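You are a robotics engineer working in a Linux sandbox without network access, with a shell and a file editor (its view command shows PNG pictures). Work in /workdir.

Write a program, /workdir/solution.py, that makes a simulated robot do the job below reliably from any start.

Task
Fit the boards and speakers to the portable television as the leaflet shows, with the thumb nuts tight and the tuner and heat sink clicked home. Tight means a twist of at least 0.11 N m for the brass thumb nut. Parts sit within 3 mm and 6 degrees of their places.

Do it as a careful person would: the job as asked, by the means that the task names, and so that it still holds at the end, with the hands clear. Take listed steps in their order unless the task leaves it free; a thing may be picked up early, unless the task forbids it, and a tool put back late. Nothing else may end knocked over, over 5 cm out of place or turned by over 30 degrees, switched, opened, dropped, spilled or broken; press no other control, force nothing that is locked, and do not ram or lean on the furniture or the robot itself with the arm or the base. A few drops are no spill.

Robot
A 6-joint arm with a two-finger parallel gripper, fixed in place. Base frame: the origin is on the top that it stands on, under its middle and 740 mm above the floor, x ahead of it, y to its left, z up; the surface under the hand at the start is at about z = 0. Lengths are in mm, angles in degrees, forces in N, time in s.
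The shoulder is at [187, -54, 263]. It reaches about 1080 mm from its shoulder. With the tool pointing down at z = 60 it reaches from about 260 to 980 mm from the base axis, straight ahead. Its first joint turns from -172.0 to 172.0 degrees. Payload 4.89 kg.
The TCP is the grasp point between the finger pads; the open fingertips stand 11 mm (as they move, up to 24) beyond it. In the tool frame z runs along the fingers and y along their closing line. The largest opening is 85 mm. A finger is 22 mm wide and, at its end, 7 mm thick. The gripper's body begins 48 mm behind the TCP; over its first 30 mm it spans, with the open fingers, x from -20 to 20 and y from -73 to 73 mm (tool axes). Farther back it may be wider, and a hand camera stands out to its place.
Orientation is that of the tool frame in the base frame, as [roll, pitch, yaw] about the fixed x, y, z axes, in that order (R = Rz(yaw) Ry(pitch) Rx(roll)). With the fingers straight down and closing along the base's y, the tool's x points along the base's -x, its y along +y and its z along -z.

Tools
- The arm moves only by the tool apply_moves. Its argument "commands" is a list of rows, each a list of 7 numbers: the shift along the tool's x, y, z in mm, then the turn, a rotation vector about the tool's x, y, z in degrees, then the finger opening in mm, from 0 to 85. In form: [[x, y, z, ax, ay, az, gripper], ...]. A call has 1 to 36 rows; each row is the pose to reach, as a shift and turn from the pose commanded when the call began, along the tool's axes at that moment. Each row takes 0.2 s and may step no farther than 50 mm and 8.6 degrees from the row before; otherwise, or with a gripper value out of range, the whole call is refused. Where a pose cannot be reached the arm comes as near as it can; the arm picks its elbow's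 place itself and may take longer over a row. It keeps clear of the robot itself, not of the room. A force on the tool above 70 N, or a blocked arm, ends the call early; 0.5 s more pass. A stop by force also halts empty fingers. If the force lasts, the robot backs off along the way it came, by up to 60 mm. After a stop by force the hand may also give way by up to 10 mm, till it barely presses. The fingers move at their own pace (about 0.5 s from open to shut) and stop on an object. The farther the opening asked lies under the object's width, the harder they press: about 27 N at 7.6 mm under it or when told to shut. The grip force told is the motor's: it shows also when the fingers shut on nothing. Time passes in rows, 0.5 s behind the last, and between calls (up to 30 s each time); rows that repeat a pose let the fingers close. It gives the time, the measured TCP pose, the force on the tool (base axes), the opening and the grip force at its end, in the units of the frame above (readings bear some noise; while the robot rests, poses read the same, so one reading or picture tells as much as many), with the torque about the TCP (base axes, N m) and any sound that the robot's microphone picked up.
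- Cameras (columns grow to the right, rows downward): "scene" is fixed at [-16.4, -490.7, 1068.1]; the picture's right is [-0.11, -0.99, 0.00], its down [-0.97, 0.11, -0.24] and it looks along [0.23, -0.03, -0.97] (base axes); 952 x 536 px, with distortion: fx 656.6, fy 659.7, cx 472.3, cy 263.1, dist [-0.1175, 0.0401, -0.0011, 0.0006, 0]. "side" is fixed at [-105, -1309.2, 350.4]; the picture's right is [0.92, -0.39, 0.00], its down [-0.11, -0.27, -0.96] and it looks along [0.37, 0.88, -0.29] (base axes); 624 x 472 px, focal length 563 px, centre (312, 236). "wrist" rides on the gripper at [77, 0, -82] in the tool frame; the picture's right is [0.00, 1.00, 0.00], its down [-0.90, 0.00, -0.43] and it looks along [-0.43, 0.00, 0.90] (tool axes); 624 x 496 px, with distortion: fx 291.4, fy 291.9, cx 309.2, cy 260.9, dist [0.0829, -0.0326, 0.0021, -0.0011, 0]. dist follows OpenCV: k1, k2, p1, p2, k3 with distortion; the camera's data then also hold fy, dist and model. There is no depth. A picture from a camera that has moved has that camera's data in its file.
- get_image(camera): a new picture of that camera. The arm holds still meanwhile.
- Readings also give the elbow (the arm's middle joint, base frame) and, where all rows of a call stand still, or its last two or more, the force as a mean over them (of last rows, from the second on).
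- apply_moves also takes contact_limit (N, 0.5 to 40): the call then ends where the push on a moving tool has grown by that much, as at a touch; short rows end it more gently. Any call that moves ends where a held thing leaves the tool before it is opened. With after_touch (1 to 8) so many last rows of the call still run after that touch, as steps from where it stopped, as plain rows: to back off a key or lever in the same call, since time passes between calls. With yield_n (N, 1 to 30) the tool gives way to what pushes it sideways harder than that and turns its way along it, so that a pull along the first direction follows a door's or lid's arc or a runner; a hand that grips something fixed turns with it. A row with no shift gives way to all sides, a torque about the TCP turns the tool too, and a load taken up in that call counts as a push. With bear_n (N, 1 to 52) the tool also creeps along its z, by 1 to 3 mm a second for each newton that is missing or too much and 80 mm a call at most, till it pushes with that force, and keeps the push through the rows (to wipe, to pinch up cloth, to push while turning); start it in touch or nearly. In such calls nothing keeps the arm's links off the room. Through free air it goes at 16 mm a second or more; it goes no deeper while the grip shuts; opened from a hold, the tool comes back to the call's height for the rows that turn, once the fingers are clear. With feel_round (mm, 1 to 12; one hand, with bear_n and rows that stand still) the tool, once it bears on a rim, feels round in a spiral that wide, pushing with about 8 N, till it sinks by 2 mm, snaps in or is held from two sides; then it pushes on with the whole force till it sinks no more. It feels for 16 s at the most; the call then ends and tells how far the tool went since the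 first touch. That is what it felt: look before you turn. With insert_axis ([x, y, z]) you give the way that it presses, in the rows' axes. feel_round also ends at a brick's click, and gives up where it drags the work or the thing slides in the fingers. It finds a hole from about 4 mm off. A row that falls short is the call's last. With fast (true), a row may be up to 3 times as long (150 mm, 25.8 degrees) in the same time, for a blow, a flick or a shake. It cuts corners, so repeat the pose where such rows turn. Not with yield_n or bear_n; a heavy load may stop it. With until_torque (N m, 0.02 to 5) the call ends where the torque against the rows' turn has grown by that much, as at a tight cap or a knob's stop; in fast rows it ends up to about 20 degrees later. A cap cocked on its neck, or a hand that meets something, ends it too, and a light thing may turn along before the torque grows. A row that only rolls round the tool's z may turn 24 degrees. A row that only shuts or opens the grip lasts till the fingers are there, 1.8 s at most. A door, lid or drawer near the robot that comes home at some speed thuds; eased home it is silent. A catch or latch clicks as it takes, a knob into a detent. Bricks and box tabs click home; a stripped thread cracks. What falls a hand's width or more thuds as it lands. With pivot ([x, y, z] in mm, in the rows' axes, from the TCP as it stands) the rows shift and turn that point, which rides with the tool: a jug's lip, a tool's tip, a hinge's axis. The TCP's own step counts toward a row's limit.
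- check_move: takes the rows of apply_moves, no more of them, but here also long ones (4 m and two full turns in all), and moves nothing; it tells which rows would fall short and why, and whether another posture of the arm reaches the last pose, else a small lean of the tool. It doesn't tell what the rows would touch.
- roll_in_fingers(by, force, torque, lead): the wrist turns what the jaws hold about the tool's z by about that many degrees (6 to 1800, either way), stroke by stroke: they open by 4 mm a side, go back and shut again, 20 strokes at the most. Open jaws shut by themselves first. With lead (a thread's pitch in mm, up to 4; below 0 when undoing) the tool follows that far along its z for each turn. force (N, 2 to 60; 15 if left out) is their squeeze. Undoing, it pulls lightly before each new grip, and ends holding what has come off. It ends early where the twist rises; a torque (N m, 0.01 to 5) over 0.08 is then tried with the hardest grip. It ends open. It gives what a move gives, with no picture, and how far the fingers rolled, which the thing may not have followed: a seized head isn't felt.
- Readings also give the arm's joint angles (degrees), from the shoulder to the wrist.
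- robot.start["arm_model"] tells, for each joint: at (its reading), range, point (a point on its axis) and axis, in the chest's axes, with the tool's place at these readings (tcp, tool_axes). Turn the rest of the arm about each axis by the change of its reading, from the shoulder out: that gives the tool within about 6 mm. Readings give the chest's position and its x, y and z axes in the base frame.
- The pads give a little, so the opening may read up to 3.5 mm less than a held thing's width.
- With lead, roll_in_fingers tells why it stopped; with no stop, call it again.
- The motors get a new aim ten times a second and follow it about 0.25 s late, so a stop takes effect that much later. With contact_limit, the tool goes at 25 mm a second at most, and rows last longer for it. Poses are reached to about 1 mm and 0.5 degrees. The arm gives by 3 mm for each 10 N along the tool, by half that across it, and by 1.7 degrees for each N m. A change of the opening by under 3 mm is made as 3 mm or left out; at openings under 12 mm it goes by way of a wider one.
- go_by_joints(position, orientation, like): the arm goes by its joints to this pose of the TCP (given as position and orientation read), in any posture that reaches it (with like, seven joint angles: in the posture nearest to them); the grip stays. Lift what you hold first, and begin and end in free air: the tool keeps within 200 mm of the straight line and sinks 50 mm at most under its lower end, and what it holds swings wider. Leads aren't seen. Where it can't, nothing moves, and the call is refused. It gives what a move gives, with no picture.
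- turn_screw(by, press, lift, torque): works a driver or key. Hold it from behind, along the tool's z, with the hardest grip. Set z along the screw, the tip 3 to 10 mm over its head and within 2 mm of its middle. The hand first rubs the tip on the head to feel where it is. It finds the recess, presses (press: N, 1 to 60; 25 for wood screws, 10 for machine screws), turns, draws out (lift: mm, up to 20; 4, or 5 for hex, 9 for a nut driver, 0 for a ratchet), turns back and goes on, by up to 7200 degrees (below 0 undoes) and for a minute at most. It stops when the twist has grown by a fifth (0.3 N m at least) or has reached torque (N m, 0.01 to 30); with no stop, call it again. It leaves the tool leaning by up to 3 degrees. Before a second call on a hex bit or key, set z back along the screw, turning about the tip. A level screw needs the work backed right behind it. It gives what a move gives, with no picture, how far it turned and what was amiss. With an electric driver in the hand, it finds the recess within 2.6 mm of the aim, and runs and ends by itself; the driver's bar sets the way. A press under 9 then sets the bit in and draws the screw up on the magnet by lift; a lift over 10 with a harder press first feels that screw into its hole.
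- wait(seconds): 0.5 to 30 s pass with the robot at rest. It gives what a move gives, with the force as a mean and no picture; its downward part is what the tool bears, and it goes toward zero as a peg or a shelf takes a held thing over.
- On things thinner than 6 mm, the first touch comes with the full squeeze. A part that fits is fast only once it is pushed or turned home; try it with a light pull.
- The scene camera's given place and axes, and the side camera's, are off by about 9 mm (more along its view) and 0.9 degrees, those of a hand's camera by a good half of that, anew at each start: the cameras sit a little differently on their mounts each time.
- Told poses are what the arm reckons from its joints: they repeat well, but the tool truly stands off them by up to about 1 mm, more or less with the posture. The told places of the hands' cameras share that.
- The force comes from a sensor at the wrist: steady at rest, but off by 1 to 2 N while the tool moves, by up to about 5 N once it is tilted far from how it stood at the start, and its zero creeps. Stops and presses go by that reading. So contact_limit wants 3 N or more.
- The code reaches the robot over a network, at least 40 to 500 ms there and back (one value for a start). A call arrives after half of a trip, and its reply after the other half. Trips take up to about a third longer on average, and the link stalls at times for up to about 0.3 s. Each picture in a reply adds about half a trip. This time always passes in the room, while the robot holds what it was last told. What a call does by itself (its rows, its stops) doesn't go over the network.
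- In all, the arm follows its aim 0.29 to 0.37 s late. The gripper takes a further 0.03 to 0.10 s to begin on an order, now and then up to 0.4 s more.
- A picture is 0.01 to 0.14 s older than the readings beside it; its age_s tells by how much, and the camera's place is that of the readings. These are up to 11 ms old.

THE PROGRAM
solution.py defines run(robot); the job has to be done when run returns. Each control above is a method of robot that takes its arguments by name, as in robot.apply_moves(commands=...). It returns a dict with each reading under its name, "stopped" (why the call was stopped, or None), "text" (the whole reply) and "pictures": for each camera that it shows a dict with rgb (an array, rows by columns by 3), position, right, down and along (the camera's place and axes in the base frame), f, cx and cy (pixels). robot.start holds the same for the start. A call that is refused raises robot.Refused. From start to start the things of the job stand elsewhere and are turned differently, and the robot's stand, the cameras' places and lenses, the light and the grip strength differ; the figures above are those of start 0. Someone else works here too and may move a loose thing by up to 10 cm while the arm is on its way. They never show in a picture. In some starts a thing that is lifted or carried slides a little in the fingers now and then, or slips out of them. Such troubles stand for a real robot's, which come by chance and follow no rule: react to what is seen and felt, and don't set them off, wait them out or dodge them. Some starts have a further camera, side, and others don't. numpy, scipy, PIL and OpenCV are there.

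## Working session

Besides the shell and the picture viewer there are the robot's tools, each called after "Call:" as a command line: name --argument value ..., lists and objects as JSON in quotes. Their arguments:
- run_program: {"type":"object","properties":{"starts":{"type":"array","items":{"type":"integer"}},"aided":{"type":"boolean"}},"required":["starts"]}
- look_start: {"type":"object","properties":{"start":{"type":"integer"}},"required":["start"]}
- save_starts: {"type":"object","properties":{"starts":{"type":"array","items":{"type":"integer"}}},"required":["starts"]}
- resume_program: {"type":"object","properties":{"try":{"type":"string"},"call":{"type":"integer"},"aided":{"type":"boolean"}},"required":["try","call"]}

Start 0 reads:
t: 0.0
position: [-43.1, -589.2, 353.2]
orientation: [-180.0, 0.0, -179.9]
contact_force: [0.0, 0.0, 0.0]
ft_torque: [0.0, 0.0, 0.0]
opening: 85.0
finger_force: 0.2
joint angles: [-112.9, 13.5, 0.0, 88.4, 102.0, 90.0, -112.9]
elbow: [28.1, -94.1, 676.1]
chest position: [-0.1, 0.0, 263.0]
chest axes: [[1.0, 0.0004, 0.0], [-0.0004, 1.0, 0.0], [0.0, 0.0, 1.0]]
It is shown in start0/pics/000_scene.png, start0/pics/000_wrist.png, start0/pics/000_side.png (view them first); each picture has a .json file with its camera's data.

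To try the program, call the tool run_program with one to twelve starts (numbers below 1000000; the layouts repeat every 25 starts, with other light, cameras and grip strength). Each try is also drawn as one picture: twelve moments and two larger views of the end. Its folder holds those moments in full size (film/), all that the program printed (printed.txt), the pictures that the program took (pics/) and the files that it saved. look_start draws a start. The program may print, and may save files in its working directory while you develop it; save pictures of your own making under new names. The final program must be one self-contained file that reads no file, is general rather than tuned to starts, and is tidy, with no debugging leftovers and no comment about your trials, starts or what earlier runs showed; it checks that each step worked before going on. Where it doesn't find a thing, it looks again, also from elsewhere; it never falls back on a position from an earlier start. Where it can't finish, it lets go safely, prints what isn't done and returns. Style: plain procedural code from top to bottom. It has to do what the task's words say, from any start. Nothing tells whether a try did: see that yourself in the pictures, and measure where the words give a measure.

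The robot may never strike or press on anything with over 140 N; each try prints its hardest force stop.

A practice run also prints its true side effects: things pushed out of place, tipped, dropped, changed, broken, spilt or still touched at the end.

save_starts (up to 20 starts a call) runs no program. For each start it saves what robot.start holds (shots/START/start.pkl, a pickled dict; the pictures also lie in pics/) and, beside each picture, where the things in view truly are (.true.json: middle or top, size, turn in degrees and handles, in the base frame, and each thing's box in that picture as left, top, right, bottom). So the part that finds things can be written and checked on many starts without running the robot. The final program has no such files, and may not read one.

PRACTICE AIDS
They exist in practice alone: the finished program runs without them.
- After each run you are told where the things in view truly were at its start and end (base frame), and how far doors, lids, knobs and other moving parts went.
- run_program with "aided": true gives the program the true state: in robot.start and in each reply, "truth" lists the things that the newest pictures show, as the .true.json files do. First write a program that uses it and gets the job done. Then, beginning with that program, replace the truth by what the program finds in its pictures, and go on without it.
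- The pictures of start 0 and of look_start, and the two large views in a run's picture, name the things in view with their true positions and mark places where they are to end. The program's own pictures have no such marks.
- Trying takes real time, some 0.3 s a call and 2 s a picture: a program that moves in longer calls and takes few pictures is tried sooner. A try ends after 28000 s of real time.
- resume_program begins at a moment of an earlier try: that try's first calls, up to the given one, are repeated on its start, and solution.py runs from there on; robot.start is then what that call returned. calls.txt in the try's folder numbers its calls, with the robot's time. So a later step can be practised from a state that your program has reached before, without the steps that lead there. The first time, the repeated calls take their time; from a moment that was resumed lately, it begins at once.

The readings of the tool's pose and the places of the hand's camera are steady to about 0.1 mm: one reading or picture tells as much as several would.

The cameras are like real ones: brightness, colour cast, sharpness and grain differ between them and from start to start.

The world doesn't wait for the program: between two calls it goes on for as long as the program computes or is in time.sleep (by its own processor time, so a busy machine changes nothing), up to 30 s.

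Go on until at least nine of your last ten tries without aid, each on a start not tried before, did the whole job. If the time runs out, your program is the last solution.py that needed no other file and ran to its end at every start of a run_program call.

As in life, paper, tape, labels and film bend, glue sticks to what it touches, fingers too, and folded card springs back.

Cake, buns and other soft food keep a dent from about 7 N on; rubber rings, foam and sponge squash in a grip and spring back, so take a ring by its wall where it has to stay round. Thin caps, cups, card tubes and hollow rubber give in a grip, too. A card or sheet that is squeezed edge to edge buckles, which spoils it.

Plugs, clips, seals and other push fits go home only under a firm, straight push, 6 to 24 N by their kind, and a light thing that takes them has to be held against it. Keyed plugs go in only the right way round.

```bash
cd /workdir && ls -laR . | head -50 && cat start0/pics/*.json
```

```text
.:
total 16
drwxr-xr-x  4 agent agent 4096 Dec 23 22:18 .
drwxr-xr-x 22 root  root  4096 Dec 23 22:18 ..
drwxr-xr-x  2 agent agent 4096 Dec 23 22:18 pics
drwxr-xr-x  3 agent agent 4096 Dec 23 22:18 start0

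./pics:
total 8
drwxr-xr-x 2 agent agent 4096 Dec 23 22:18 .
drwxr-xr-x 4 agent agent 4096 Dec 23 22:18 ..

./start0:
total 12
drwxr-xr-x 3 agent agent 4096 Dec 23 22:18 .
drwxr-xr-x 4 agent agent 4096 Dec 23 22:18 ..
drwxr-xr-x 2 agent agent 4096 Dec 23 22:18 pics

./start0/pics:
total 1684
drwxr-xr-x 2 agent agent   4096 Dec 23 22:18 .
drwxr-xr-x 3 agent agent   4096 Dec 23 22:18 ..
-rw-r--r-- 1 agent agent    276 Jan  1  1970 000_scene.json
-rw-r--r-- 1 agent agent 823452 Jan  1  1970 000_scene.png
-rw-r--r-- 1 agent agent    195 Jan  1  1970 000_side.json
-rw-r--r-- 1 agent agent 456659 Jan  1  1970 000_side.png
-rw-r--r-- 1 agent agent    271 Jan  1  1970 000_wrist.json
-rw-r--r-- 1 agent agent 417290 Jan  1  1970 000_wrist.png
{"position": [-16.4, -490.7, 1068.1], "right": [-0.1085, -0.9941, 0.0], "down": [-0.9659, 0.1054, -0.2364], "along": [0.235, -0.0256, -0.9717], "f": 656.6, "cx": 472.3, "cy": 263.1, "fy": 659.7, "dist": [-0.1175, 0.0401, -0.0011, 0.0006, 0], "model": "radial", "age_s": 0.106}{"position": [-105.0, -1309.2, 350.4], "right": [0.9202, -0.3913, 0.0], "down": [-0.1148, -0.27, -0.956], "along": [0.3741, 0.8797, -0.2934], "f": 562.8, "cx": 312.0, "cy": 236.0, "age_s": 0.114}{"position": [-119.1, -589.9, 434.4], "right": [-0.0001, 1.0, -0.0003], "down": [0.9028, 0.0003, 0.43], "along": [0.43, -0.0002, -0.9028], "f": 291.4, "cx": 309.2, "cy": 260.9, "fy": 291.9, "dist": [0.0829, -0.0326, 0.0021, -0.0011, 0], "model": "radial", "age_s": 0.136}
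```

View /workdir/start0/pics/000_scene.png

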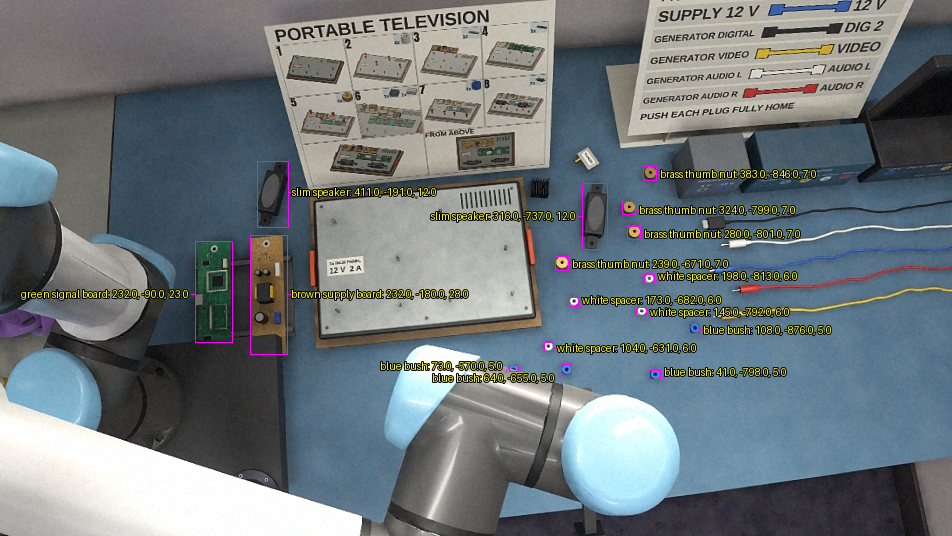

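View /workdir/start0/pics/000_wrist.png

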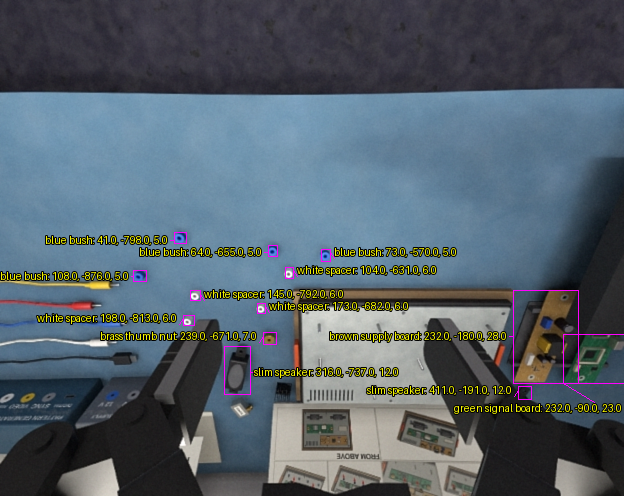

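View /workdir/start0/pics/000_side.png

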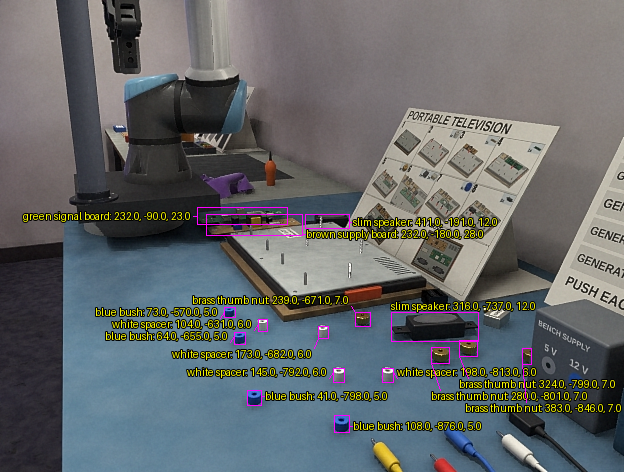

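Call:
save_starts --starts '[0,1,2,3,4,5,6,7,8,9,10,11]'

```text
shots/0: start.pkl, pics/000_scene.true.json, pics/000_wrist.true.json, pics/000_side.true.json
shots/1: start.pkl, pics/000_scene.true.json, pics/000_wrist.true.json, pics/000_side.true.json
shots/2: start.pkl, pics/000_scene.true.json, pics/000_wrist.true.json, pics/000_side.true.json
shots/3: start.pkl, pics/000_scene.true.json, pics/000_wrist.true.json, pics/000_side.true.json
shots/4: start.pkl, pics/000_scene.true.json, pics/000_wrist.true.json, pics/000_side.true.json
shots/5: start.pkl, pics/000_scene.true.json, pics/000_wrist.true.json, pics/000_side.true.json
shots/6: start.pkl, pics/000_scene.true.json, pics/000_wrist.true.json, pics/000_side.true.json
shots/7: start.pkl, pics/000_scene.true.json, pics/000_wrist.true.json, pics/000_side.true.json
shots/8: start.pkl, pics/000_scene.true.json, pics/000_wrist.true.json, pics/000_side.true.json
shots/9: start.pkl, pics/000_scene.true.json, pics/000_wrist.true.json, pics/000_side.true.json
shots/10: start.pkl, pics/000_scene.true.json, pics/000_wrist.true.json, pics/000_side.true.json
shots/11: start.pkl, pics/000_scene.true.json, pics/000_wrist.true.json, pics/000_side.true.json
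```

```bash
cd /workdir && python3 -V; nproc; free -g; python3 -c "import cv2, scipy, numpy; print(cv2.__version__, scipy.__version__, numpy.__version__)"; pip list 2>/dev/null | head -50
```

```text
Python 3.13.15
2
               total        used        free      shared  buff/cache   available
Mem:               3           0           3           0           0           3
Swap:              0           0           0
4.12.0 1.16.1 2.3.5
```

```bash
cd /workdir && ls shots/0 shots/0/pics; cat shots/0/pics/000_scene.true.json; echo; python3 -c "
import pickle
d=pickle.load(open('shots/0/start.pkl','rb'))
for k,v in d.items():
    if k=='pictures':
        for c,p in v.items(): print(c,{a:(b if a!='rgb' else b.shape) for a,b in p.items()})
    else: print(k,v)
"
```

```text
shots/0:
pics
start.pkl

shots/0/pics:
000_scene.json
000_scene.png
000_scene.true.json
000_side.json
000_side.png
000_side.true.json
000_wrist.json
000_wrist.png
000_wrist.true.json
{"time_s": 0.0, "things": [{"name": "white spacer", "centre": [198.0, -813.0, 6.0], "size": [13.0, 13.0, 12.0], "yaw": -177.0, "tilt": 0, "foot_top_z": [0.0, 12.0], "box": [644, 274, 654, 283]}, {"name": "blue bush", "centre": [41.0, -798.0, 5.0], "size": [15.0, 15.0, 10.0], "yaw": 176.0, "tilt": 0, "foot_top_z": [0.0, 10.0], "box": [649, 370, 660, 379]}, {"name": "white spacer", "centre": [145.0, -792.0, 6.0], "size": [13.0, 13.0, 12.0], "yaw": -52.0, "tilt": 0, "foot_top_z": [0.0, 12.0], "box": [636, 307, 646, 315]}, {"name": "blue bush", "centre": [64.0, -655.0, 5.0], "size": [15.0, 15.0, 10.0], "yaw": -121.0, "tilt": 0, "foot_top_z": [0.0, 10.0], "box": [561, 364, 571, 375]}, {"name": "white spacer", "centre": [173.0, -682.0, 6.0], "size": [13.0, 13.0, 12.0], "yaw": -92.0, "tilt": 0, "foot_top_z": [0.0, 12.0], "box":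 [569, 297, 578, 306]}, {"name": "blue bush", "centre": [73.0, -570.0, 5.0], "size": [15.0, 15.0, 10.0], "yaw": 80.0, "tilt": 0, "foot_top_z": [0.0, 10.0], "box": [509, 365, 518, 371]}, {"name": "white spacer", "centre": [104.0, -631.0, 6.0], "size": [13.0, 13.0, 12.0], "yaw": -170.0, "tilt": 0, "foot_top_z": [0.0, 12.0], "box": [544, 342, 553, 351]}, {"name": "blue bush", "centre": [108.0, -876.0, 5.0], "size": [15.0, 15.0, 10.0], "yaw": -144.0, "tilt": 0, "foot_top_z": [0.0, 10.0], "box": [689, 323, 699, 333]}, {"name": "slim speaker", "centre": [411.0, -191.0, 12.0], "size": [118.0, 34.0, 24.0], "yaw": 164.0, "tilt": 0, "foot_top_z": [0.0, 24.0], "box": [257, 161, 288, 227]}, {"name": "slim speaker", "centre": [316.0, -737.0, 12.0], "size": [118.0, 34.0, 24.0], "yaw": 166.0, "tilt": 0, "foot_top_z": [0.0, 24.0], "box": [582, 183, 607, 249]}, {"name": "brown supply board", "centre": [232.0, -180.0, 28.0], "size": [200.0, 56.0, 25.0], "yaw": 0.0, "tilt": 0, "foot_top_z": [16.0, 41.0], "box": [250, 235, 287, 354]}, {"name": "green signal board", "centre": [232.0, -90.0, 23.0], "size": [200.0, 56.0, 15.0], "yaw": 0.0, "tilt": 0, "foot_top_z": [16.0, 31.0], "box": [195, 241, 232, 342]}, {"name": "brass thumb nut", "centre": [324.0, -799.0, 7.0], "size": [20.0, 20.0, 14.0], "yaw": -24.0, "tilt": 0, "foot_top_z": [0.0, 14.0], "box": [622, 201, 635, 214]}, {"name": "brass thumb nut", "centre": [280.0, -801.0, 7.0], "size": [20.0, 20.0, 14.0], "yaw": -101.0, "tilt": 0, "foot_top_z": [0.0, 14.0], "box": [627, 226, 640, 239]}, {"name": "brass thumb nut", "centre": [239.0, -671.0, 7.0], "size": [20.0, 20.0, 14.0], "yaw": -133.0, "tilt": 0, "foot_top_z": [0.0, 14.0], "box": [555, 256, 568, 270]}, {"name": "brass thumb nut", "centre": [383.0, -846.0, 7.0], "size": [20.0, 20.0, 14.0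], "yaw": -92.0, "tilt": 0, "foot_top_z": [0.0, 14.0], "box": [643, 166, 656, 180]}]}
stopped None
text t: 0.0
position: [-43.1, -589.2, 353.2]
orientation: [-180.0, 0.0, -179.9]
contact_force: [0.0, 0.0, 0.0]
ft_torque: [0.0, 0.0, 0.0]
opening: 85.0
finger_force: 0.2
joint angles: [-112.9, 13.5, 0.0, 88.4, 102.0, 90.0, -112.9]
elbow: [28.1, -94.1, 676.1]
chest position: [-0.1, 0.0, 263.0]
chest axes: [[1.0, 0.0004, 0.0], [-0.0004, 1.0, 0.0], [0.0, 0.0, 1.0]]
t 0.0
position [-43.1, -589.2, 353.2]
orientation [-180.0, 0.0, -179.9]
contact_force [0.0, 0.0, 0.0]
ft_torque [0.0, 0.0, 0.0]
opening 85.0
finger_force 0.2
joint angles [-112.9, 13.5, 0.0, 88.4, 102.0, 90.0, -112.9]
elbow [28.1, -94.1, 676.1]
chest position [-0.1, 0.0, 263.0]
chest axes [[1.0, 0.0004, 0.0], [-0.0004, 1.0, 0.0], [0.0, 0.0, 1.0]]
scene {'position': array([ -16.4, -490.7, 1068.1]), 'right': array([-0.1085, -0.9941,  0.    ]), 'down': array([-0.9659,  0.1054, -0.2364]), 'along': array([ 0.235 , -0.0256, -0.9717]), 'f': 656.6, 'cx': 472.3, 'cy': 263.1, 'fy': 659.7, 'dist': array([-0.1175,  0.0401, -0.0011,  0.0006,  0.    ]), 'model': 'radial', 'age_s': 0.106, 'rgb': (536, 952, 3)}
wrist {'position': array([-119.1, -589.9,  434.4]), 'right': array([-1.e-04,  1.e+00, -3.e-04]), 'down': array([9.028e-01, 3.000e-04, 4.300e-01]), 'along': array([ 4.300e-01, -2.000e-04, -9.028e-01]), 'f': 291.4, 'cx': 309.2, 'cy': 260.9, 'fy': 291.9, 'dist': array([ 0.0829, -0.0326,  0.0021, -0.0011,  0.    ]), 'model': 'radial', 'age_s': 0.136, 'rgb': (496, 624, 3)}
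side {'position': array([ -105. , -1309.2,   350.4]), 'right': array([ 0.9202, -0.3913,  0.    ]), 'down': array([-0.1148, -0.27  , -0.956 ]), 'along': array([ 0.3741,  0.8797, -0.2934]), 'f': 562.8, 'cx': 312.0, 'cy': 236.0, 'age_s': 0.114, 'rgb': (472, 624, 3)}
arm_model {'at': [-112.89, 13.53, 0.0, 88.42, 101.96, 90.0, -112.92], 'range': [[-170.0, 170.0], [-95.0, 112.0], [0.0, 0.0], [2.0, 164.0], [-66.0, 273.0], [-170.0, 170.0], [-175.0, 175.0]], 'point': [[60.0, 0.0, 0.0], [187.1, -53.7, 0.0], [187.1, -53.7, 0.0], [27.8, -94.3, 413.2], [-121.4, -447.6, 332.1], [-4.4, -497.0, 332.1], [-43.3, -589.2, 232.1]], 'axis': [[0.0, 0.0, 1.0], [0.9213, -0.3889, 0.0], [0.0, 0.0, 0.0], [0.9213, -0.3889, 0.0], [-0.9213, 0.3889, 0.0], [0.3889, 0.9213, -0.0003], [-0.0001, -0.0003, -1.0]], 'slides': [False, False, False, False, False, False, False], 'tcp': [-43.3, -589.2, 90.1], 'tool_axes': [[-1.0, -0.0005, 0.0001], [-0.0005, 1.0, -0.0003], [-0.0001, -0.0003, -1.0]]}
```

```bash
cd /workdir && python3 -c "
import cv2,numpy as np
for g in range(2):
    ims=[cv2.imread(f'shots/{i}/pics/000_scene.png') for i in range(g*6,g*6+6)]
    print([i.shape for i in ims])
    ims=[cv2.resize(i,(952,536)) for i in ims]
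    cv2.imwrite(f'pics/m{g}.png',np.vstack([np.hstack(ims[k:k+2]) for k in (0,2,4)]))
"
```

```text
[(536, 952, 3), (536, 952, 3), (536, 952, 3), (536, 952, 3), (536, 952, 3), (536, 952, 3)]
[(536, 952, 3), (536, 952, 3), (536, 952, 3), (536, 952, 3), (536, 952, 3), (536, 952, 3)]
```

View /workdir/pics/m0.png

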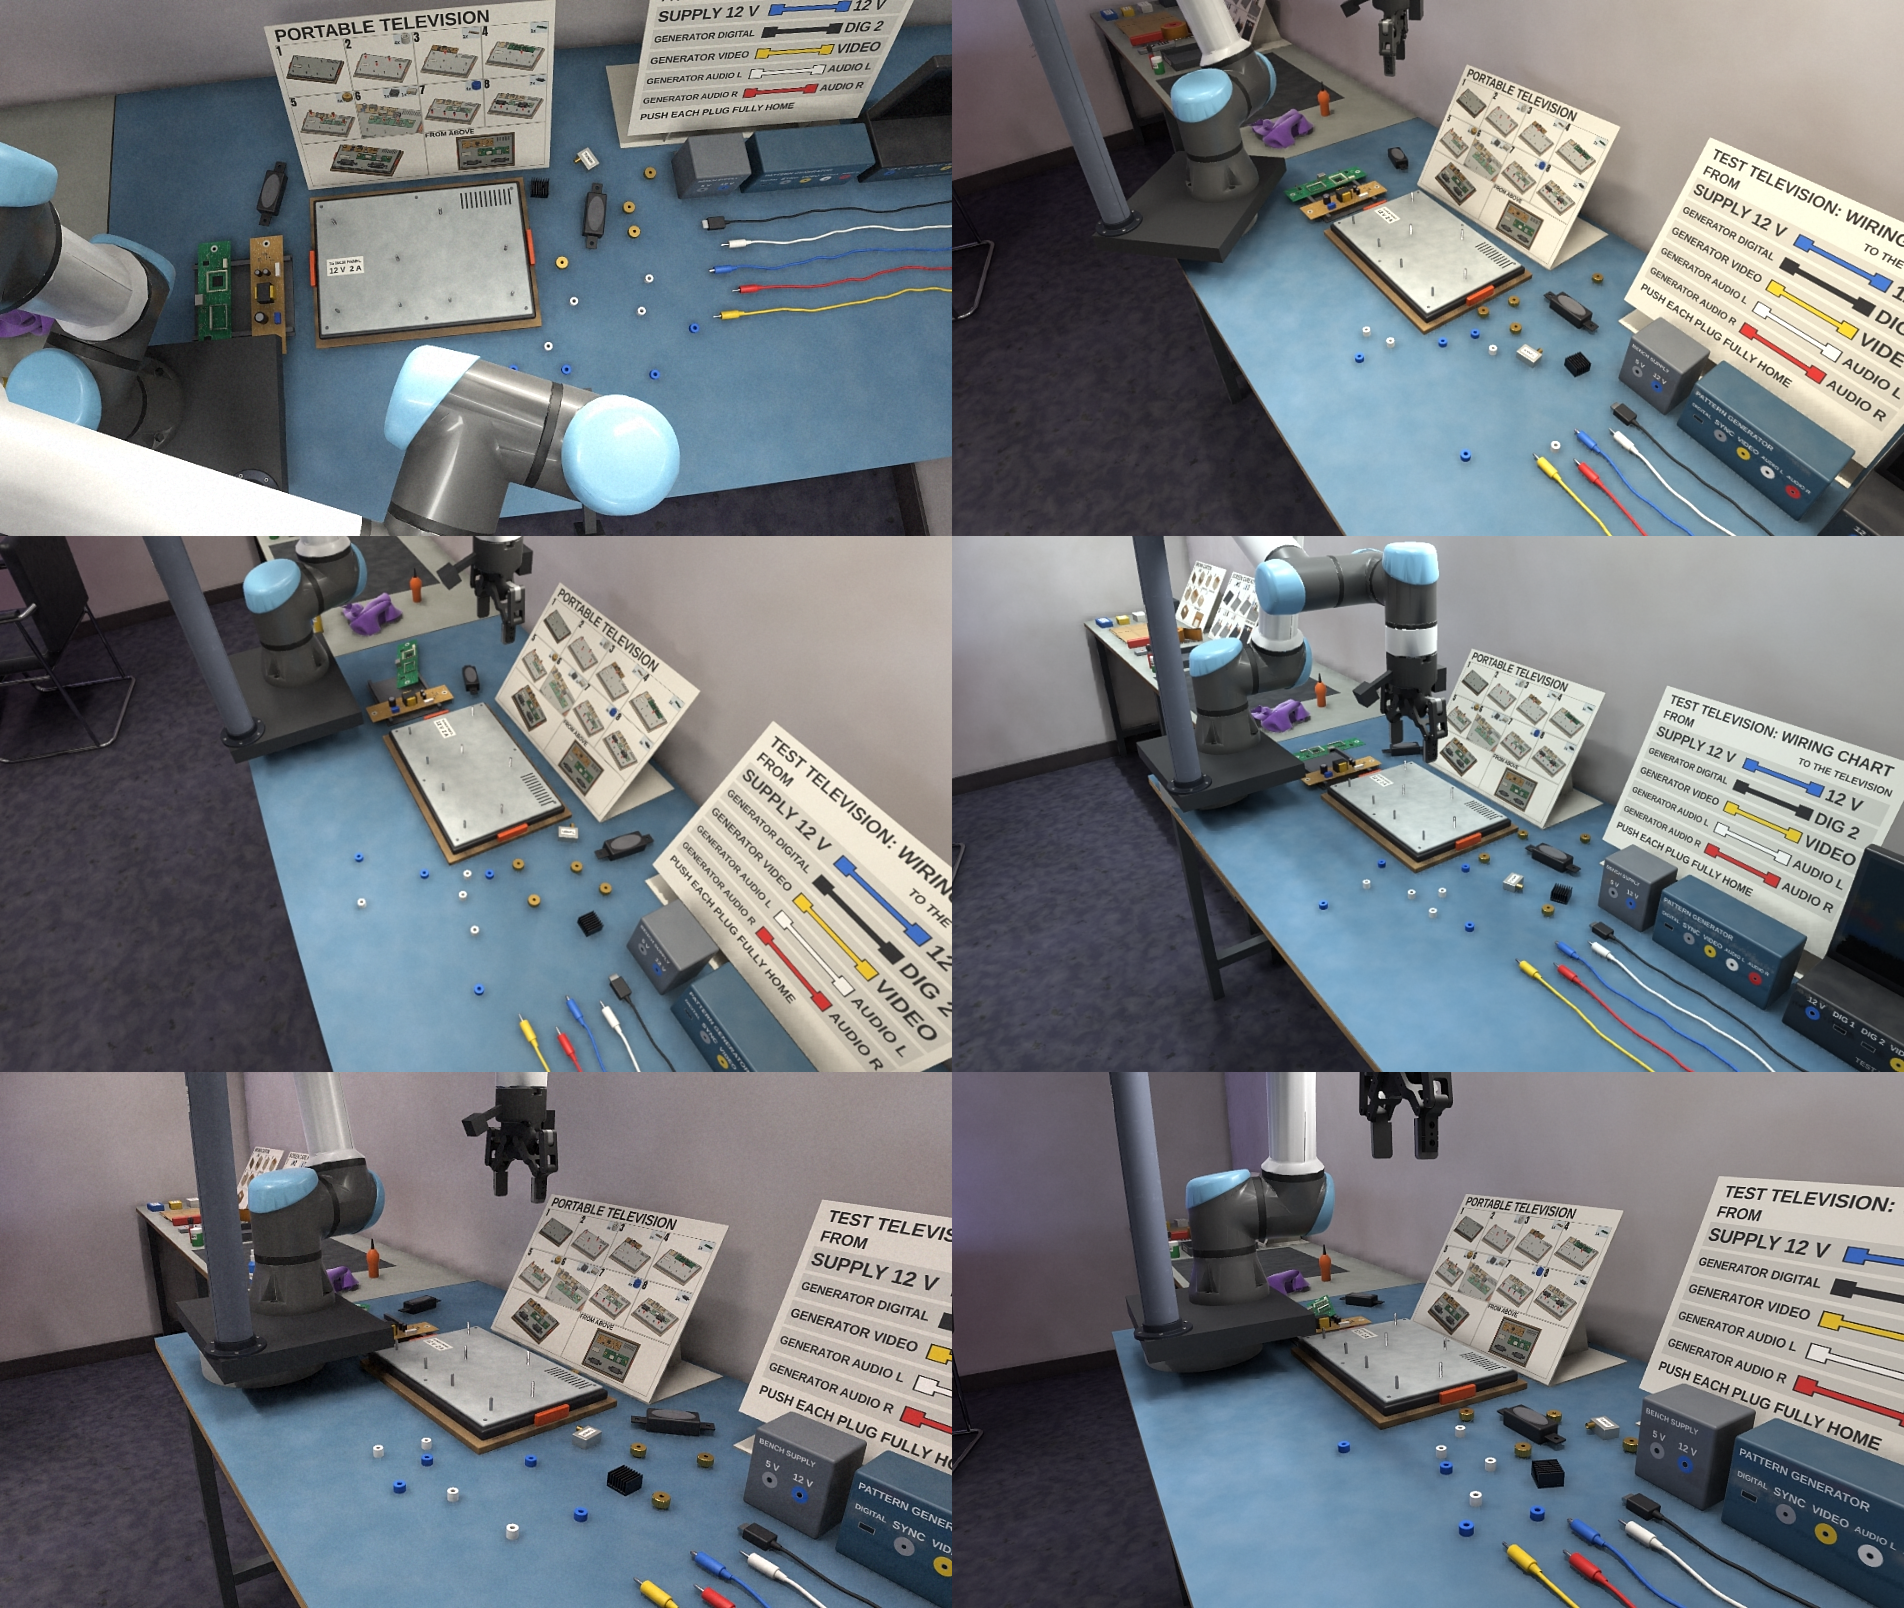

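View /workdir/pics/m1.png

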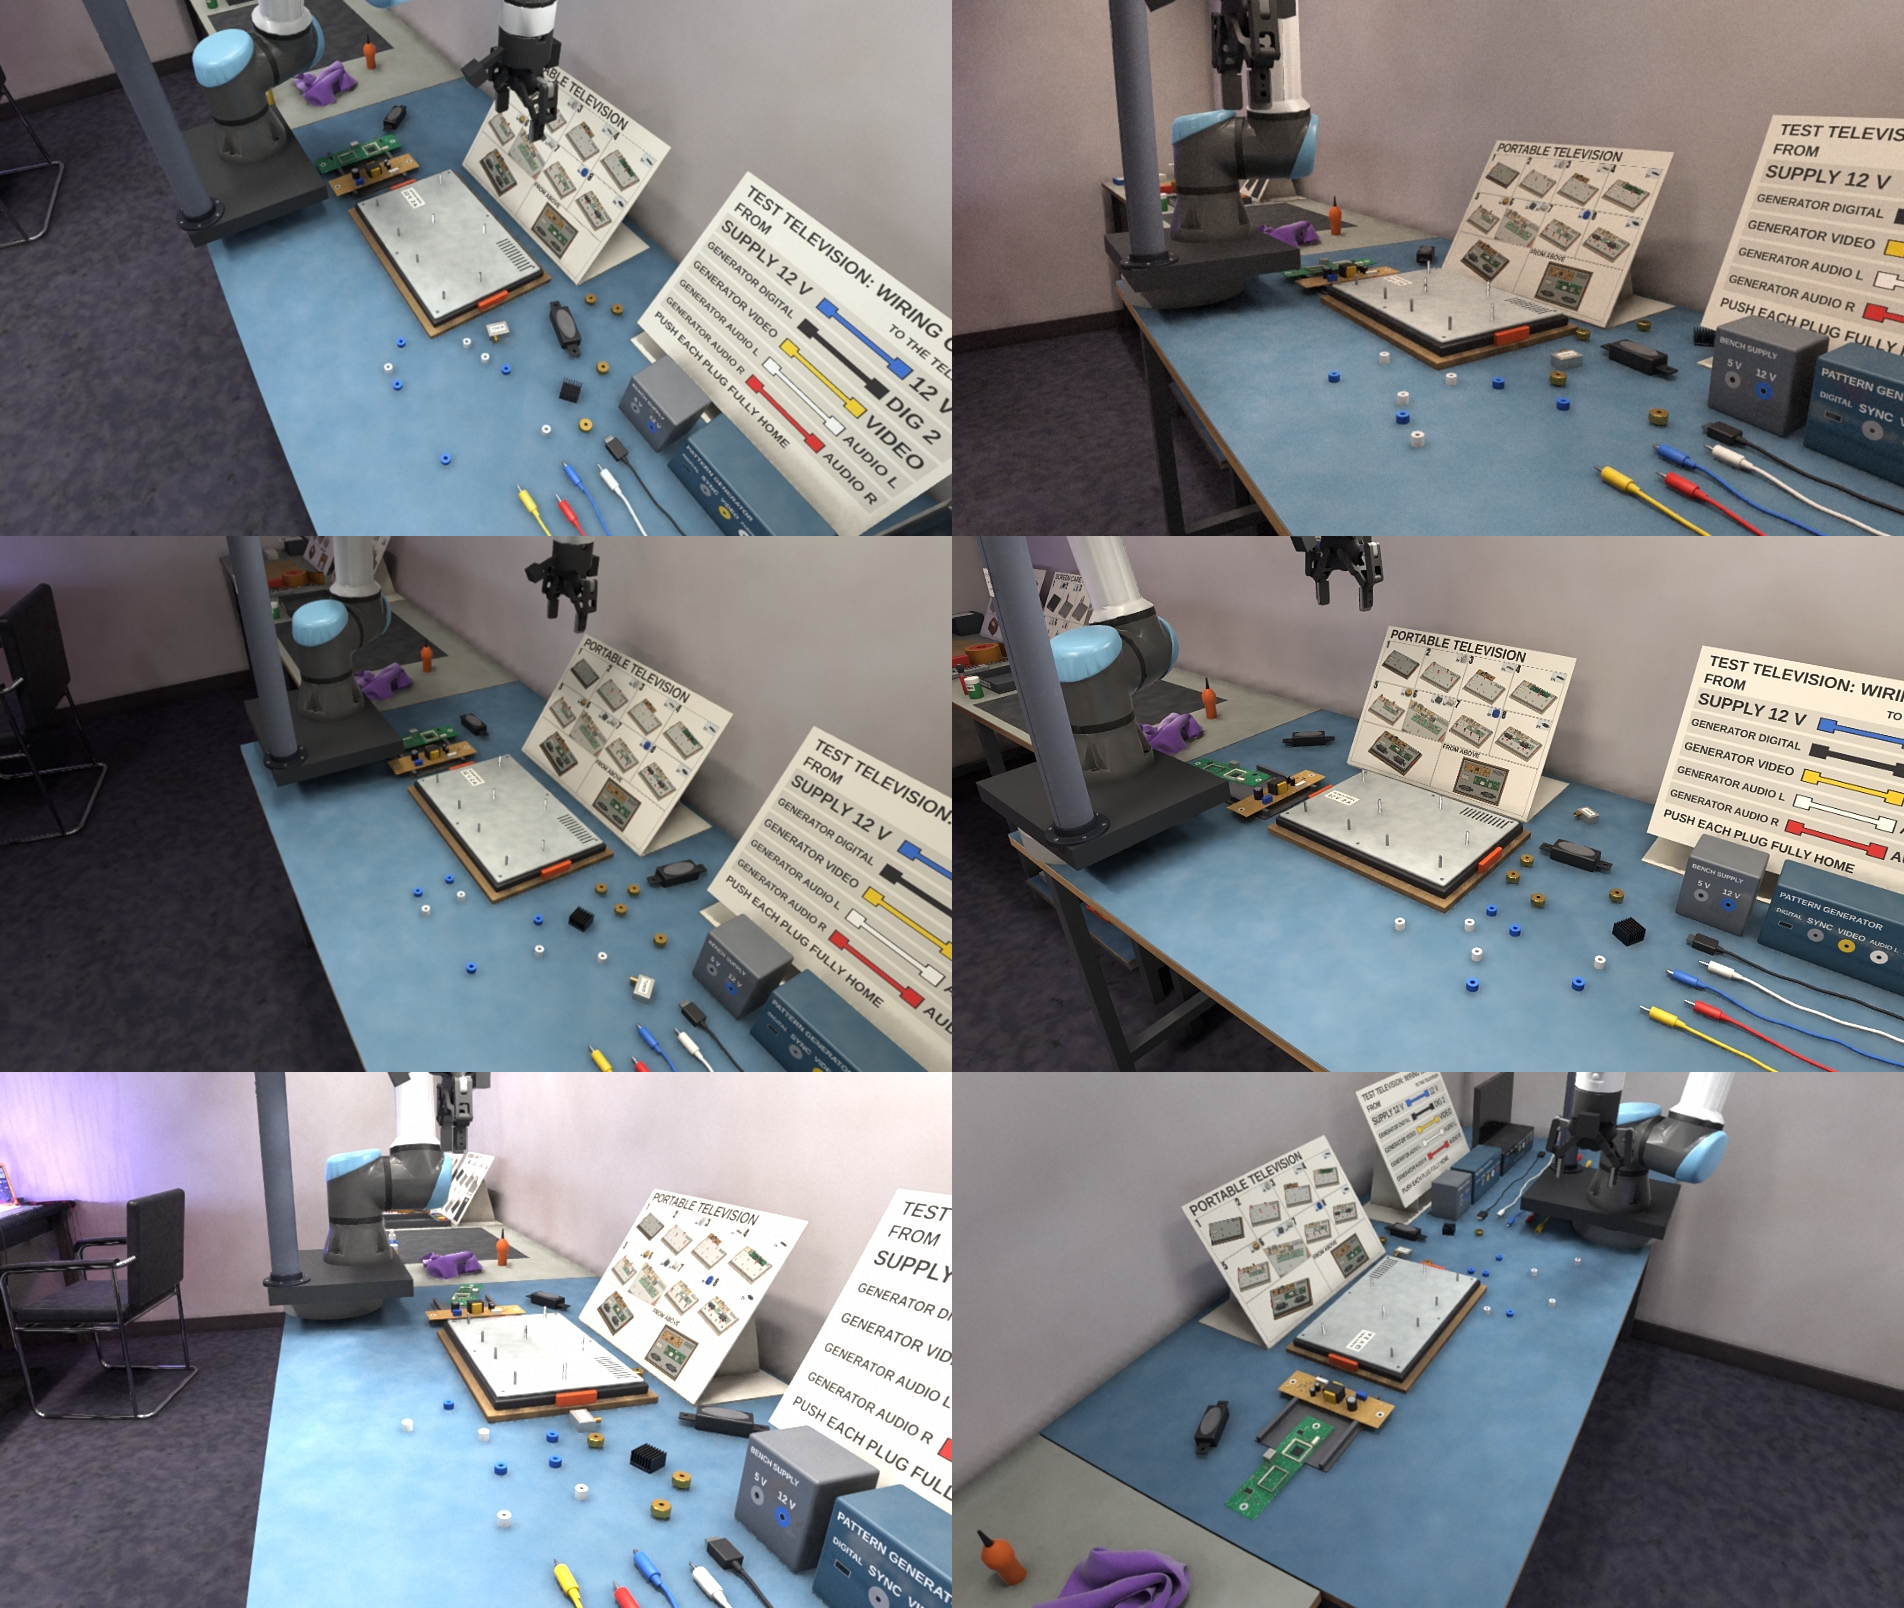

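Call:
save_starts --starts '[12,13,14,15,16,17,18,19,20,21,22,23,24]'

```text
shots/12: start.pkl, pics/000_scene.true.json, pics/000_wrist.true.json, pics/000_side.true.json
shots/13: start.pkl, pics/000_scene.true.json, pics/000_wrist.true.json, pics/000_side.true.json
shots/14: start.pkl, pics/000_scene.true.json, pics/000_wrist.true.json, pics/000_side.true.json
shots/15: start.pkl, pics/000_scene.true.json, pics/000_wrist.true.json, pics/000_side.true.json
shots/16: start.pkl, pics/000_scene.true.json, pics/000_wrist.true.json, pics/000_side.true.json
shots/17: start.pkl, pics/000_scene.true.json, pics/000_wrist.true.json, pics/000_side.true.json
shots/18: start.pkl, pics/000_scene.true.json, pics/000_wrist.true.json, pics/000_side.true.json
shots/19: start.pkl, pics/000_scene.true.json, pics/000_wrist.true.json, pics/000_side.true.json
shots/20: start.pkl, pics/000_scene.true.json, pics/000_wrist.true.json, pics/000_side.true.json
shots/21: start.pkl, pics/000_scene.true.json, pics/000_wrist.true.json, pics/000_side.true.json
shots/22: start.pkl, pics/000_scene.true.json, pics/000_wrist.true.json, pics/000_side.true.json
shots/23: start.pkl, pics/000_scene.true.json, pics/000_wrist.true.json, pics/000_side.true.json
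shots/24: start.pkl, pics/000_scene.true.json, pics/000_wrist.true.json, pics/000_side.true.json
```

```bash
cd /workdir && python3 -c "
import json,glob,pickle,numpy as np
for i in range(25):
    d=pickle.load(open(f'shots/{i}/start.pkl','rb'))
    print('==',i,d['position'],d['orientation'],d['joint angles'],list(d['pictures']),d['chest position'])
    w=d['pictures']['wrist']; print('   wrist',w['f'],w['cx'],w['cy'],w['dist'],w['rgb'].shape, 'scene',d['pictures']['scene']['position'])
    th={}
    for f in glob.glob(f'shots/{i}/pics/*.true.json'):
        for t in json.load(open(f))['things']:
            th[(t['name'],tuple(t.get('centre',t.get('top',[0]))))]=t
    print('   ',[(k[0][:9],k[1],t['yaw'],t['tilt']) for k,t in sorted(th.items()) if not any(s in k[0] for s in ('spacer','bush','nut'))], len(th))
"
```

```text
== 0 [-43.1, -589.2, 353.2] [-180.0, 0.0, -179.9] [-112.9, 13.5, 0.0, 88.4, 102.0, 90.0, -112.9] ['scene', 'wrist', 'side'] [-0.1, 0.0, 263.0]
   wrist 291.4 309.2 260.9 [ 0.0829 -0.0326  0.0021 -0.0011  0.    ] (496, 624, 3) scene [ -16.4 -490.7 1068.1]
    [('brown sup', (232.0, -180.0, 28.0), 0.0, 0), ('green sig', (232.0, -90.0, 23.0), 0.0, 0), ('slim spea', (316.0, -737.0, 12.0), 166.0, 0), ('slim spea', (411.0, -191.0, 12.0), 164.0, 0)] 16
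== 1 [425.1, 96.9, 345.0] [-180.0, 0.0, -180.0] [-5.9, -17.9, 0.0, 119.7, 101.8, 90.0, -5.9] ['scene', 'wrist', 'side'] [0.2, 0.1, 263.0]
   wrist 291.4 309.2 260.9 [ 0.0829 -0.0326  0.0021 -0.0011  0.    ] (496, 624, 3) scene [ 654.3 -964.   714.4]
    [('brown sup', (291.0, 107.0, 28.0), 45.0, 0), ('green sig', (228.0, 171.0, 23.0), 45.0, 0), ('slim spea', (372.0, 327.0, 12.0), -61.0, 0), ('slim spea', (792.0, -183.0, 12.0), -44.0, 0)] 16
== 2 [371.5, -372.5, 328.5] [-180.0, 0.0, -180.0] [-66.1, -1.0, 0.0, 108.4, 107.4, 90.0, -66.1] ['scene', 'wrist', 'side'] [0.0, 0.0, 263.1]
   wrist 291.4 309.2 260.9 [ 0.0829 -0.0326  0.0021 -0.0011  0.    ] (496, 624, 3) scene [   -3.9 -1051.9   777.8]
    [('brown sup', (282.0, -130.0, 28.0), 0.0, 0), ('green sig', (334.0, 34.0, 18.0), 70.0, 17), ('slim spea', (453.0, -101.0, 12.0), -107.0, 0), ('slim spea', (493.0, -681.0, 12.0), 174.0, 0)] 16
== 3 [152.0, -622.2, 281.0] [180.0, 0.0, 180.0] [-93.9, 20.3, 0.0, 90.4, 110.7, 90.0, -93.9] ['scene', 'wrist', 'side'] [-0.0, -0.1, 262.9]
   wrist 291.4 309.2 260.9 [ 0.0829 -0.0326  0.0021 -0.0011  0.    ] (496, 624, 3) scene [ -378.7 -1397.7   671.2]
    [('brown sup', (282.0, -130.0, 28.0), 0.0, 0), ('green sig', (334.0, 33.0, 7.0), 179.0, 0), ('slim spea', (418.0, -698.0, 12.0), -82.0, 0), ('slim spea', (484.0, -108.0, 12.0), -25.0, 0)] 16
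== 4 [325.7, -306.0, 310.7] [180.0, 0.0, -179.9] [-68.3, -12.1, 0.0, 120.8, 108.7, 90.0, -68.4] ['scene', 'wrist', 'side'] [0.0, 0.0, 262.8]
   wrist 291.4 309.2 260.9 [ 0.0829 -0.0326  0.0021 -0.0011  0.    ] (496, 624, 3) scene [ -283.7 -1083.    428.4]
    [('brown sup', (232.0, -30.0, 28.0), 0.0, 0), ('green sig', (238.0, 144.0, 16.0), -120.0, 7), ('slim spea', (390.0, 122.0, 12.0), 14.0, 0), ('slim spea', (408.0, -572.0, 12.0), -47.0, 0)] 16
== 5 [121.8, -587.9, 366.9] [180.0, 0.0, 180.0] [-97.1, 12.2, 0.0, 88.0, 100.2, 90.0, -97.1] ['scene', 'wrist', 'side'] [-0.0, -0.0, 263.0]
   wrist 291.4 309.2 260.9 [ 0.0829 -0.0326  0.0021 -0.0011  0.    ] (496, 624, 3) scene [ -178.9 -1127.1   365.4]
    [('brown sup', (232.0, -30.0, 28.0), 0.0, 0), ('green sig', (284.0, 120.0, 20.0), 73.0, 21), ('slim spea', (304.0, -588.0, 12.0), -88.0, 0), ('slim spea', (402.0, 144.0, 12.0), 123.0, 0)] 16
== 6 [405.9, -481.5, 318.6] [-180.0, 0.0, 180.0] [-67.4, 14.0, 0.0, 93.1, 107.0, 90.0, -67.4] ['scene', 'wrist', 'side'] [0.1, -0.2, 263.0]
   wrist 291.4 309.2 260.9 [ 0.0829 -0.0326  0.0021 -0.0011  0.    ] (496, 624, 3) scene [  -38.8 -1059.5   792.5]
    [('brown sup', (282.0, -130.0, 28.0), 0.0, 0), ('green sig', (282.0, -40.0, 23.0), 0.0, 0), ('slim spea', (399.0, -678.0, 12.0), -108.0, 0), ('slim spea', (422.0, 56.0, 12.0), -139.0, 0)] 16
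== 7 [-39.9, -559.0, 344.4] [-180.0, 0.0, -180.0] [-113.8, 9.7, 0.0, 94.4, 104.1, 90.0, -113.8] ['scene', 'wrist', 'side'] [0.0, 0.1, 262.9]
   wrist 291.4 309.2 260.9 [ 0.0829 -0.0326  0.0021 -0.0011  0.    ] (496, 624, 3) scene [ -255.9 -1235.7   342.6]
    [('brown sup', (282.0, -130.0, 28.0), 0.0, 0), ('green sig', (282.0, -40.0, 23.0), 0.0, 0), ('slim spea', (419.0, -709.0, 12.0), -91.0, 0), ('slim spea', (521.0, -36.0, 12.0), 51.0, 0)] 16
== 8 [472.5, -306.3, 338.1] [-180.0, 0.1, -179.9] [-51.8, 2.5, 0.0, 103.5, 106.1, 89.9, -51.8] ['scene', 'wrist', 'side'] [0.1, 0.3, 263.0]
   wrist 291.4 309.2 260.9 [ 0.0829 -0.0326  0.0021 -0.0011  0.    ] (496, 624, 3) scene [ -204.4 -1186.9   700.8]
    [('brown sup', (232.0, -180.0, 28.0), 0.0, 0), ('green sig', (232.0, -90.0, 23.0), 0.0, 0), ('slim spea', (390.0, -82.0, 12.0), 93.0, 0), ('slim spea', (462.0, -723.0, 12.0), 169.0, 0)] 16
== 9 [361.2, -296.6, 367.0] [-180.0, 0.0, 180.0] [-63.0, -11.5, 0.0, 111.9, 100.4, 90.0, -63.0] ['scene', 'wrist', 'side'] [-0.2, -0.1, 263.0]
   wrist 291.4 309.2 260.9 [ 0.0829 -0.0326  0.0021 -0.0011  0.    ] (496, 624, 3) scene [ -399.6 -1014.1   555.7]
    [('brown sup', (282.0, -180.0, 28.0), 0.0, 0), ('green sig', (296.0, -6.0, 10.0), -83.0, 2), ('slim spea', (423.0, -717.0, 12.0), -86.0, 0), ('slim spea', (510.0, -29.0, 12.0), 135.0, 0)] 16
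== 10 [191.2, -393.7, 353.4] [179.9, 0.0, -179.9] [-90.4, -12.3, 0.0, 114.4, 102.1, 90.0, -90.4] ['scene', 'wrist', 'side'] [-0.1, 0.0, 263.0]
   wrist 291.4 309.2 260.9 [ 0.0829 -0.0326  0.0021 -0.0011  0.    ] (496, 624, 3) scene [  -14.  -1337.1   394.5]
    [('brown sup', (282.0, -180.0, 28.0), 0.0, 0), ('green sig', (307.0, 5.0, 10.0), -112.0, 1), ('slim spea', (465.0, -114.0, 12.0), -62.0, 0), ('slim spea', (491.0, -719.0, 12.0), 144.0, 0)] 16
== 11 [444.3, -11.6, 301.0] [180.0, 0.1, -180.0] [-22.1, -15.0, 0.0, 124.5, 109.6, 90.0, -22.1] ['scene', 'wrist', 'side'] [-0.1, -0.1, 263.2]
   wrist 291.4 309.2 260.9 [ 0.0829 -0.0326  0.0021 -0.0011  0.    ] (496, 624, 3) scene [1432.2  180.7  701.7]
    [('brown sup', (870.0, -282.0, 28.0), -90.0, 0), ('green sig', (1020.0, -281.0, 11.0), 178.0, 2), ('silver tu', (380.0, -422.0, 8.0), 86.0, 0), ('slim spea', (286.0, -464.0, 12.0), 87.0, 0), ('slim spea', (1013.0, -428.0, 12.0), 25.0, 0)] 16
== 12 [469.0, -192.9, 293.9] [-180.0, 0.0, -180.0] [-42.5, -4.0, 0.0, 116.7, 112.7, 90.0, -42.5] ['scene', 'wrist', 'side'] [-0.1, 0.0, 263.0]
   wrist 291.4 309.2 260.9 [ 0.0829 -0.0326  0.0021 -0.0011  0.    ] (496, 624, 3) scene [1399.2  136.2  690.6]
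    [('brown sup', (970.0, -282.0, 28.0), -90.0, 0), ('green sig', (1060.0, -282.0, 23.0), -90.0, 0), ('slim spea', (405.0, -432.0, 12.0), 176.0, 0), ('slim spea', (993.0, -448.0, 12.0), -144.0, 0)] 16
== 13 [224.7, -495.3, 276.8] [179.9, 0.0, 179.9] [-86.5, 6.7, 0.0, 108.3, 115.0, 90.0, -86.4] ['scene', 'wrist', 'side'] [-0.1, -0.0, 263.1]
   wrist 291.4 309.2 260.9 [ 0.0829 -0.0326  0.0021 -0.0011  0.    ] (496, 624, 3) scene [ -214.5 -1208.4   486. ]
    [('brown sup', (282.0, -180.0, 28.0), 0.0, 0), ('green sig', (326.0, -18.0, 16.0), -15.0, 18), ('slim spea', (396.0, -754.0, 12.0), 7.0, 0), ('slim spea', (578.0, -133.0, 12.0), -66.0, 0)] 16
== 14 [563.3, 152.5, 366.0] [180.0, 0.1, 179.9] [2.1, 3.3, 0.0, 98.4, 101.8, 90.0, 2.2] ['scene', 'wrist', 'side'] [-0.1, -0.0, 263.1]
   wrist 291.4 309.2 260.9 [ 0.0829 -0.0326  0.0021 -0.0011  0.    ] (496, 624, 3) scene [ 251.6 -805.4  682.8]
    [('brown sup', (150.0, 249.0, 28.0), 45.0, 0), ('green sig', (53.0, 376.0, 10.0), -60.0, 2), ('slim spea', (309.0, 510.0, 12.0), 77.0, 0), ('slim spea', (683.0, -131.0, 12.0), 72.0, 0)] 16
== 15 [539.6, -64.4, 309.8] [180.0, 0.0, 180.0] [-23.7, -0.4, 0.0, 110.7, 110.4, 90.0, -23.7] ['scene', 'wrist', 'side'] [-0.0, 0.0, 262.9]
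   wrist 291.4 309.2 260.9 [ 0.0829 -0.0326  0.0021 -0.0011  0.    ] (496, 624, 3) scene [ 916.2 -905.7  363.1]
    [('brown sup', (291.0, 107.0, 28.0), 45.0, 0), ('green sig', (218.0, 231.0, 20.0), 169.0, 9), ('slim spea', (437.0, 372.0, 12.0), -25.0, 0), ('slim spea', (850.0, -136.0, 12.0), 47.0, 0)] 16
== 16 [511.1, -303.7, 285.5] [180.0, 0.0, -179.9] [-48.2, 9.0, 0.0, 104.3, 113.4, 90.0, -48.3] ['scene', 'wrist', 'side'] [0.0, 0.1, 263.0]
   wrist 291.4 309.2 260.9 [ 0.0829 -0.0326  0.0021 -0.0011  0.    ] (496, 624, 3) scene [ 396.6 -806.8  672.8]
    [('brown sup', (150.0, 249.0, 28.0), 45.0, 0), ('green sig', (86.0, 313.0, 23.0), 45.0, 0), ('slim spea', (216.0, 403.0, 12.0), 147.0, 0), ('slim spea', (736.0, 105.0, 12.0), 69.0, 0)] 16
== 17 [434.2, -389.2, 286.8] [-179.9, 0.0, -179.9] [-60.5, 8.5, 0.0, 104.8, 113.4, 90.0, -60.5] ['scene', 'wrist', 'side'] [0.1, -0.0, 263.0]
   wrist 291.4 309.2 260.9 [ 0.0829 -0.0326  0.0021 -0.0011  0.    ] (496, 624, 3) scene [ -208.7 -1184.2   509.2]
    [('brown sup', (232.0, -130.0, 28.0), 0.0, 0), ('green sig', (232.0, -40.0, 23.0), 0.0, 0), ('slim spea', (293.0, -730.0, 12.0), -5.0, 0), ('slim spea', (461.0, -86.0, 12.0), 117.0, 0)] 16
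== 18 [373.9, 308.1, 302.4] [-180.0, 0.0, -180.0] [26.7, -6.3, 0.0, 117.4, 111.1, 90.0, 26.7] ['scene', 'wrist', 'side'] [0.0, 0.1, 263.0]
   wrist 291.4 309.2 260.9 [ 0.0829 -0.0326  0.0021 -0.0011  0.    ] (496, 624, 3) scene [ 299.9 -794.2  713.6]
    [('brown sup', (150.0, 249.0, 28.0), 45.0, 0), ('green sig', (86.0, 313.0, 23.0), 45.0, 0), ('slim spea', (164.0, 523.0, 12.0), -50.0, 0), ('slim spea', (658.0, -53.0, 12.0), -50.0, 0)] 16
== 19 [602.3, -81.1, 330.1] [180.0, 0.0, 180.0] [-22.7, 7.6, 0.0, 99.0, 106.6, 90.0, -22.6] ['scene', 'wrist', 'side'] [0.1, 0.1, 263.0]
   wrist 291.4 309.2 260.9 [ 0.0829 -0.0326  0.0021 -0.0011  0.    ] (496, 624, 3) scene [  647.  -1156.7   429.1]
    [('brown sup', (256.0, 1.0, 28.0), 45.0, 0), ('green sig', (164.0, 158.0, 18.0), -35.0, 6), ('slim spea', (356.0, 299.0, 12.0), 61.0, 0), ('slim spea', (762.0, -292.0, 12.0), -49.0, 0)] 16
== 20 [-29.6, -559.8, 273.3] [-180.0, 0.0, -179.9] [-112.8, 12.8, 0.0, 101.7, 114.4, 90.1, -112.8] ['scene', 'wrist', 'side'] [0.1, -0.2, 263.0]
   wrist 291.4 309.2 260.9 [ 0.0829 -0.0326  0.0021 -0.0011  0.    ] (496, 624, 3) scene [ -215.7 -1278.9   377.9]
    [('brown sup', (232.0, -180.0, 28.0), 0.0, 0), ('green sig', (232.0, -90.0, 23.0), 0.0, 0), ('slim spea', (387.0, -747.0, 12.0), -99.0, 0), ('slim spea', (393.0, -109.0, 12.0), 121.0, 0)] 16
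== 21 [-131.6, -764.7, 239.6] [180.0, 0.0, -180.0] [-113.9, 43.9, 0.0, 59.0, 103.0, 90.0, -113.8] ['scene', 'wrist', 'side'] [0.1, -0.0, 263.1]
   wrist 291.4 309.2 260.9 [ 0.0829 -0.0326  0.0021 -0.0011  0.    ] (496, 624, 3) scene [ -142.1 -1269.    388.4]
    [('brown sup', (118.0, -364.0, 12.0), 69.0, 0), ('green sig', (317.0, 25.0, 16.0), 180.0, 18), ('slim spea', (515.0, -100.0, 12.0), -156.0, 0), ('slim spea', (591.0, -690.0, 12.0), 28.0, 0)] 16
== 22 [315.5, -335.6, 325.2] [-180.0, 0.0, -180.0] [-71.3, -10.2, 0.0, 117.1, 107.0, 90.0, -71.3] ['scene', 'wrist', 'side'] [-0.1, 0.1, 263.1]
   wrist 291.4 309.2 260.9 [ 0.0829 -0.0326  0.0021 -0.0011  0.    ] (496, 624, 3) scene [ 603.4 -915.5  694.8]
    [('brown sup', (291.0, 107.0, 28.0), 45.0, 0), ('green sig', (184.0, 222.0, 11.0), -64.0, 2), ('slim spea', (332.0, 331.0, 12.0), 158.0, 0), ('slim spea', (832.0, -120.0, 12.0), 93.0, 0)] 16
== 23 [460.9, -358.3, 263.7] [180.0, 0.0, 180.0] [-56.2, 9.6, 0.0, 107.1, 116.7, 90.0, -56.2] ['scene', 'wrist', 'side'] [0.1, -0.0, 263.1]
   wrist 291.4 309.2 260.9 [ 0.0829 -0.0326  0.0021 -0.0011  0.    ] (496, 624, 3) scene [ -414.4 -1020.7   724.3]
    [('brown sup', (232.0, -180.0, 28.0), 0.0, 0), ('green sig', (232.0, -90.0, 23.0), 0.0, 0), ('slim spea', (454.0, -96.0, 12.0), -110.0, 0), ('slim spea', (492.0, -727.0, 12.0), -127.0, 0)] 16
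== 24 [124.6, -575.4, 293.4] [-180.0, 0.0, 180.0] [-97.0, 13.3, 0.0, 97.9, 111.1, 90.0, -97.0] ['scene', 'wrist', 'side'] [0.1, 0.0, 263.0]
   wrist 291.4 309.2 260.9 [ 0.0829 -0.0326  0.0021 -0.0011  0.    ] (496, 624, 3) scene [ -145.  -1247.4   440.4]
    [('brown sup', (282.0, -180.0, 28.0), 0.0, 0), ('green sig', (297.0, -6.0, 17.0), -48.0, 6), ('slim spea', (444.0, -746.0, 12.0), -93.0, 0), ('slim spea', (515.0, -113.0, 12.0), 104.0, 0)] 16
```

```bash
cd /workdir && python3 -c "
import cv2,numpy as np
for g in range(2,4):
    ims=[cv2.imread(f'shots/{i}/pics/000_scene.png') for i in range(g*6,g*6+6)]
    cv2.imwrite(f'pics/m{g}.png',np.vstack([np.hstack(ims[k:k+2]) for k in (0,2,4)]))
"
```

```text
(no output)
```

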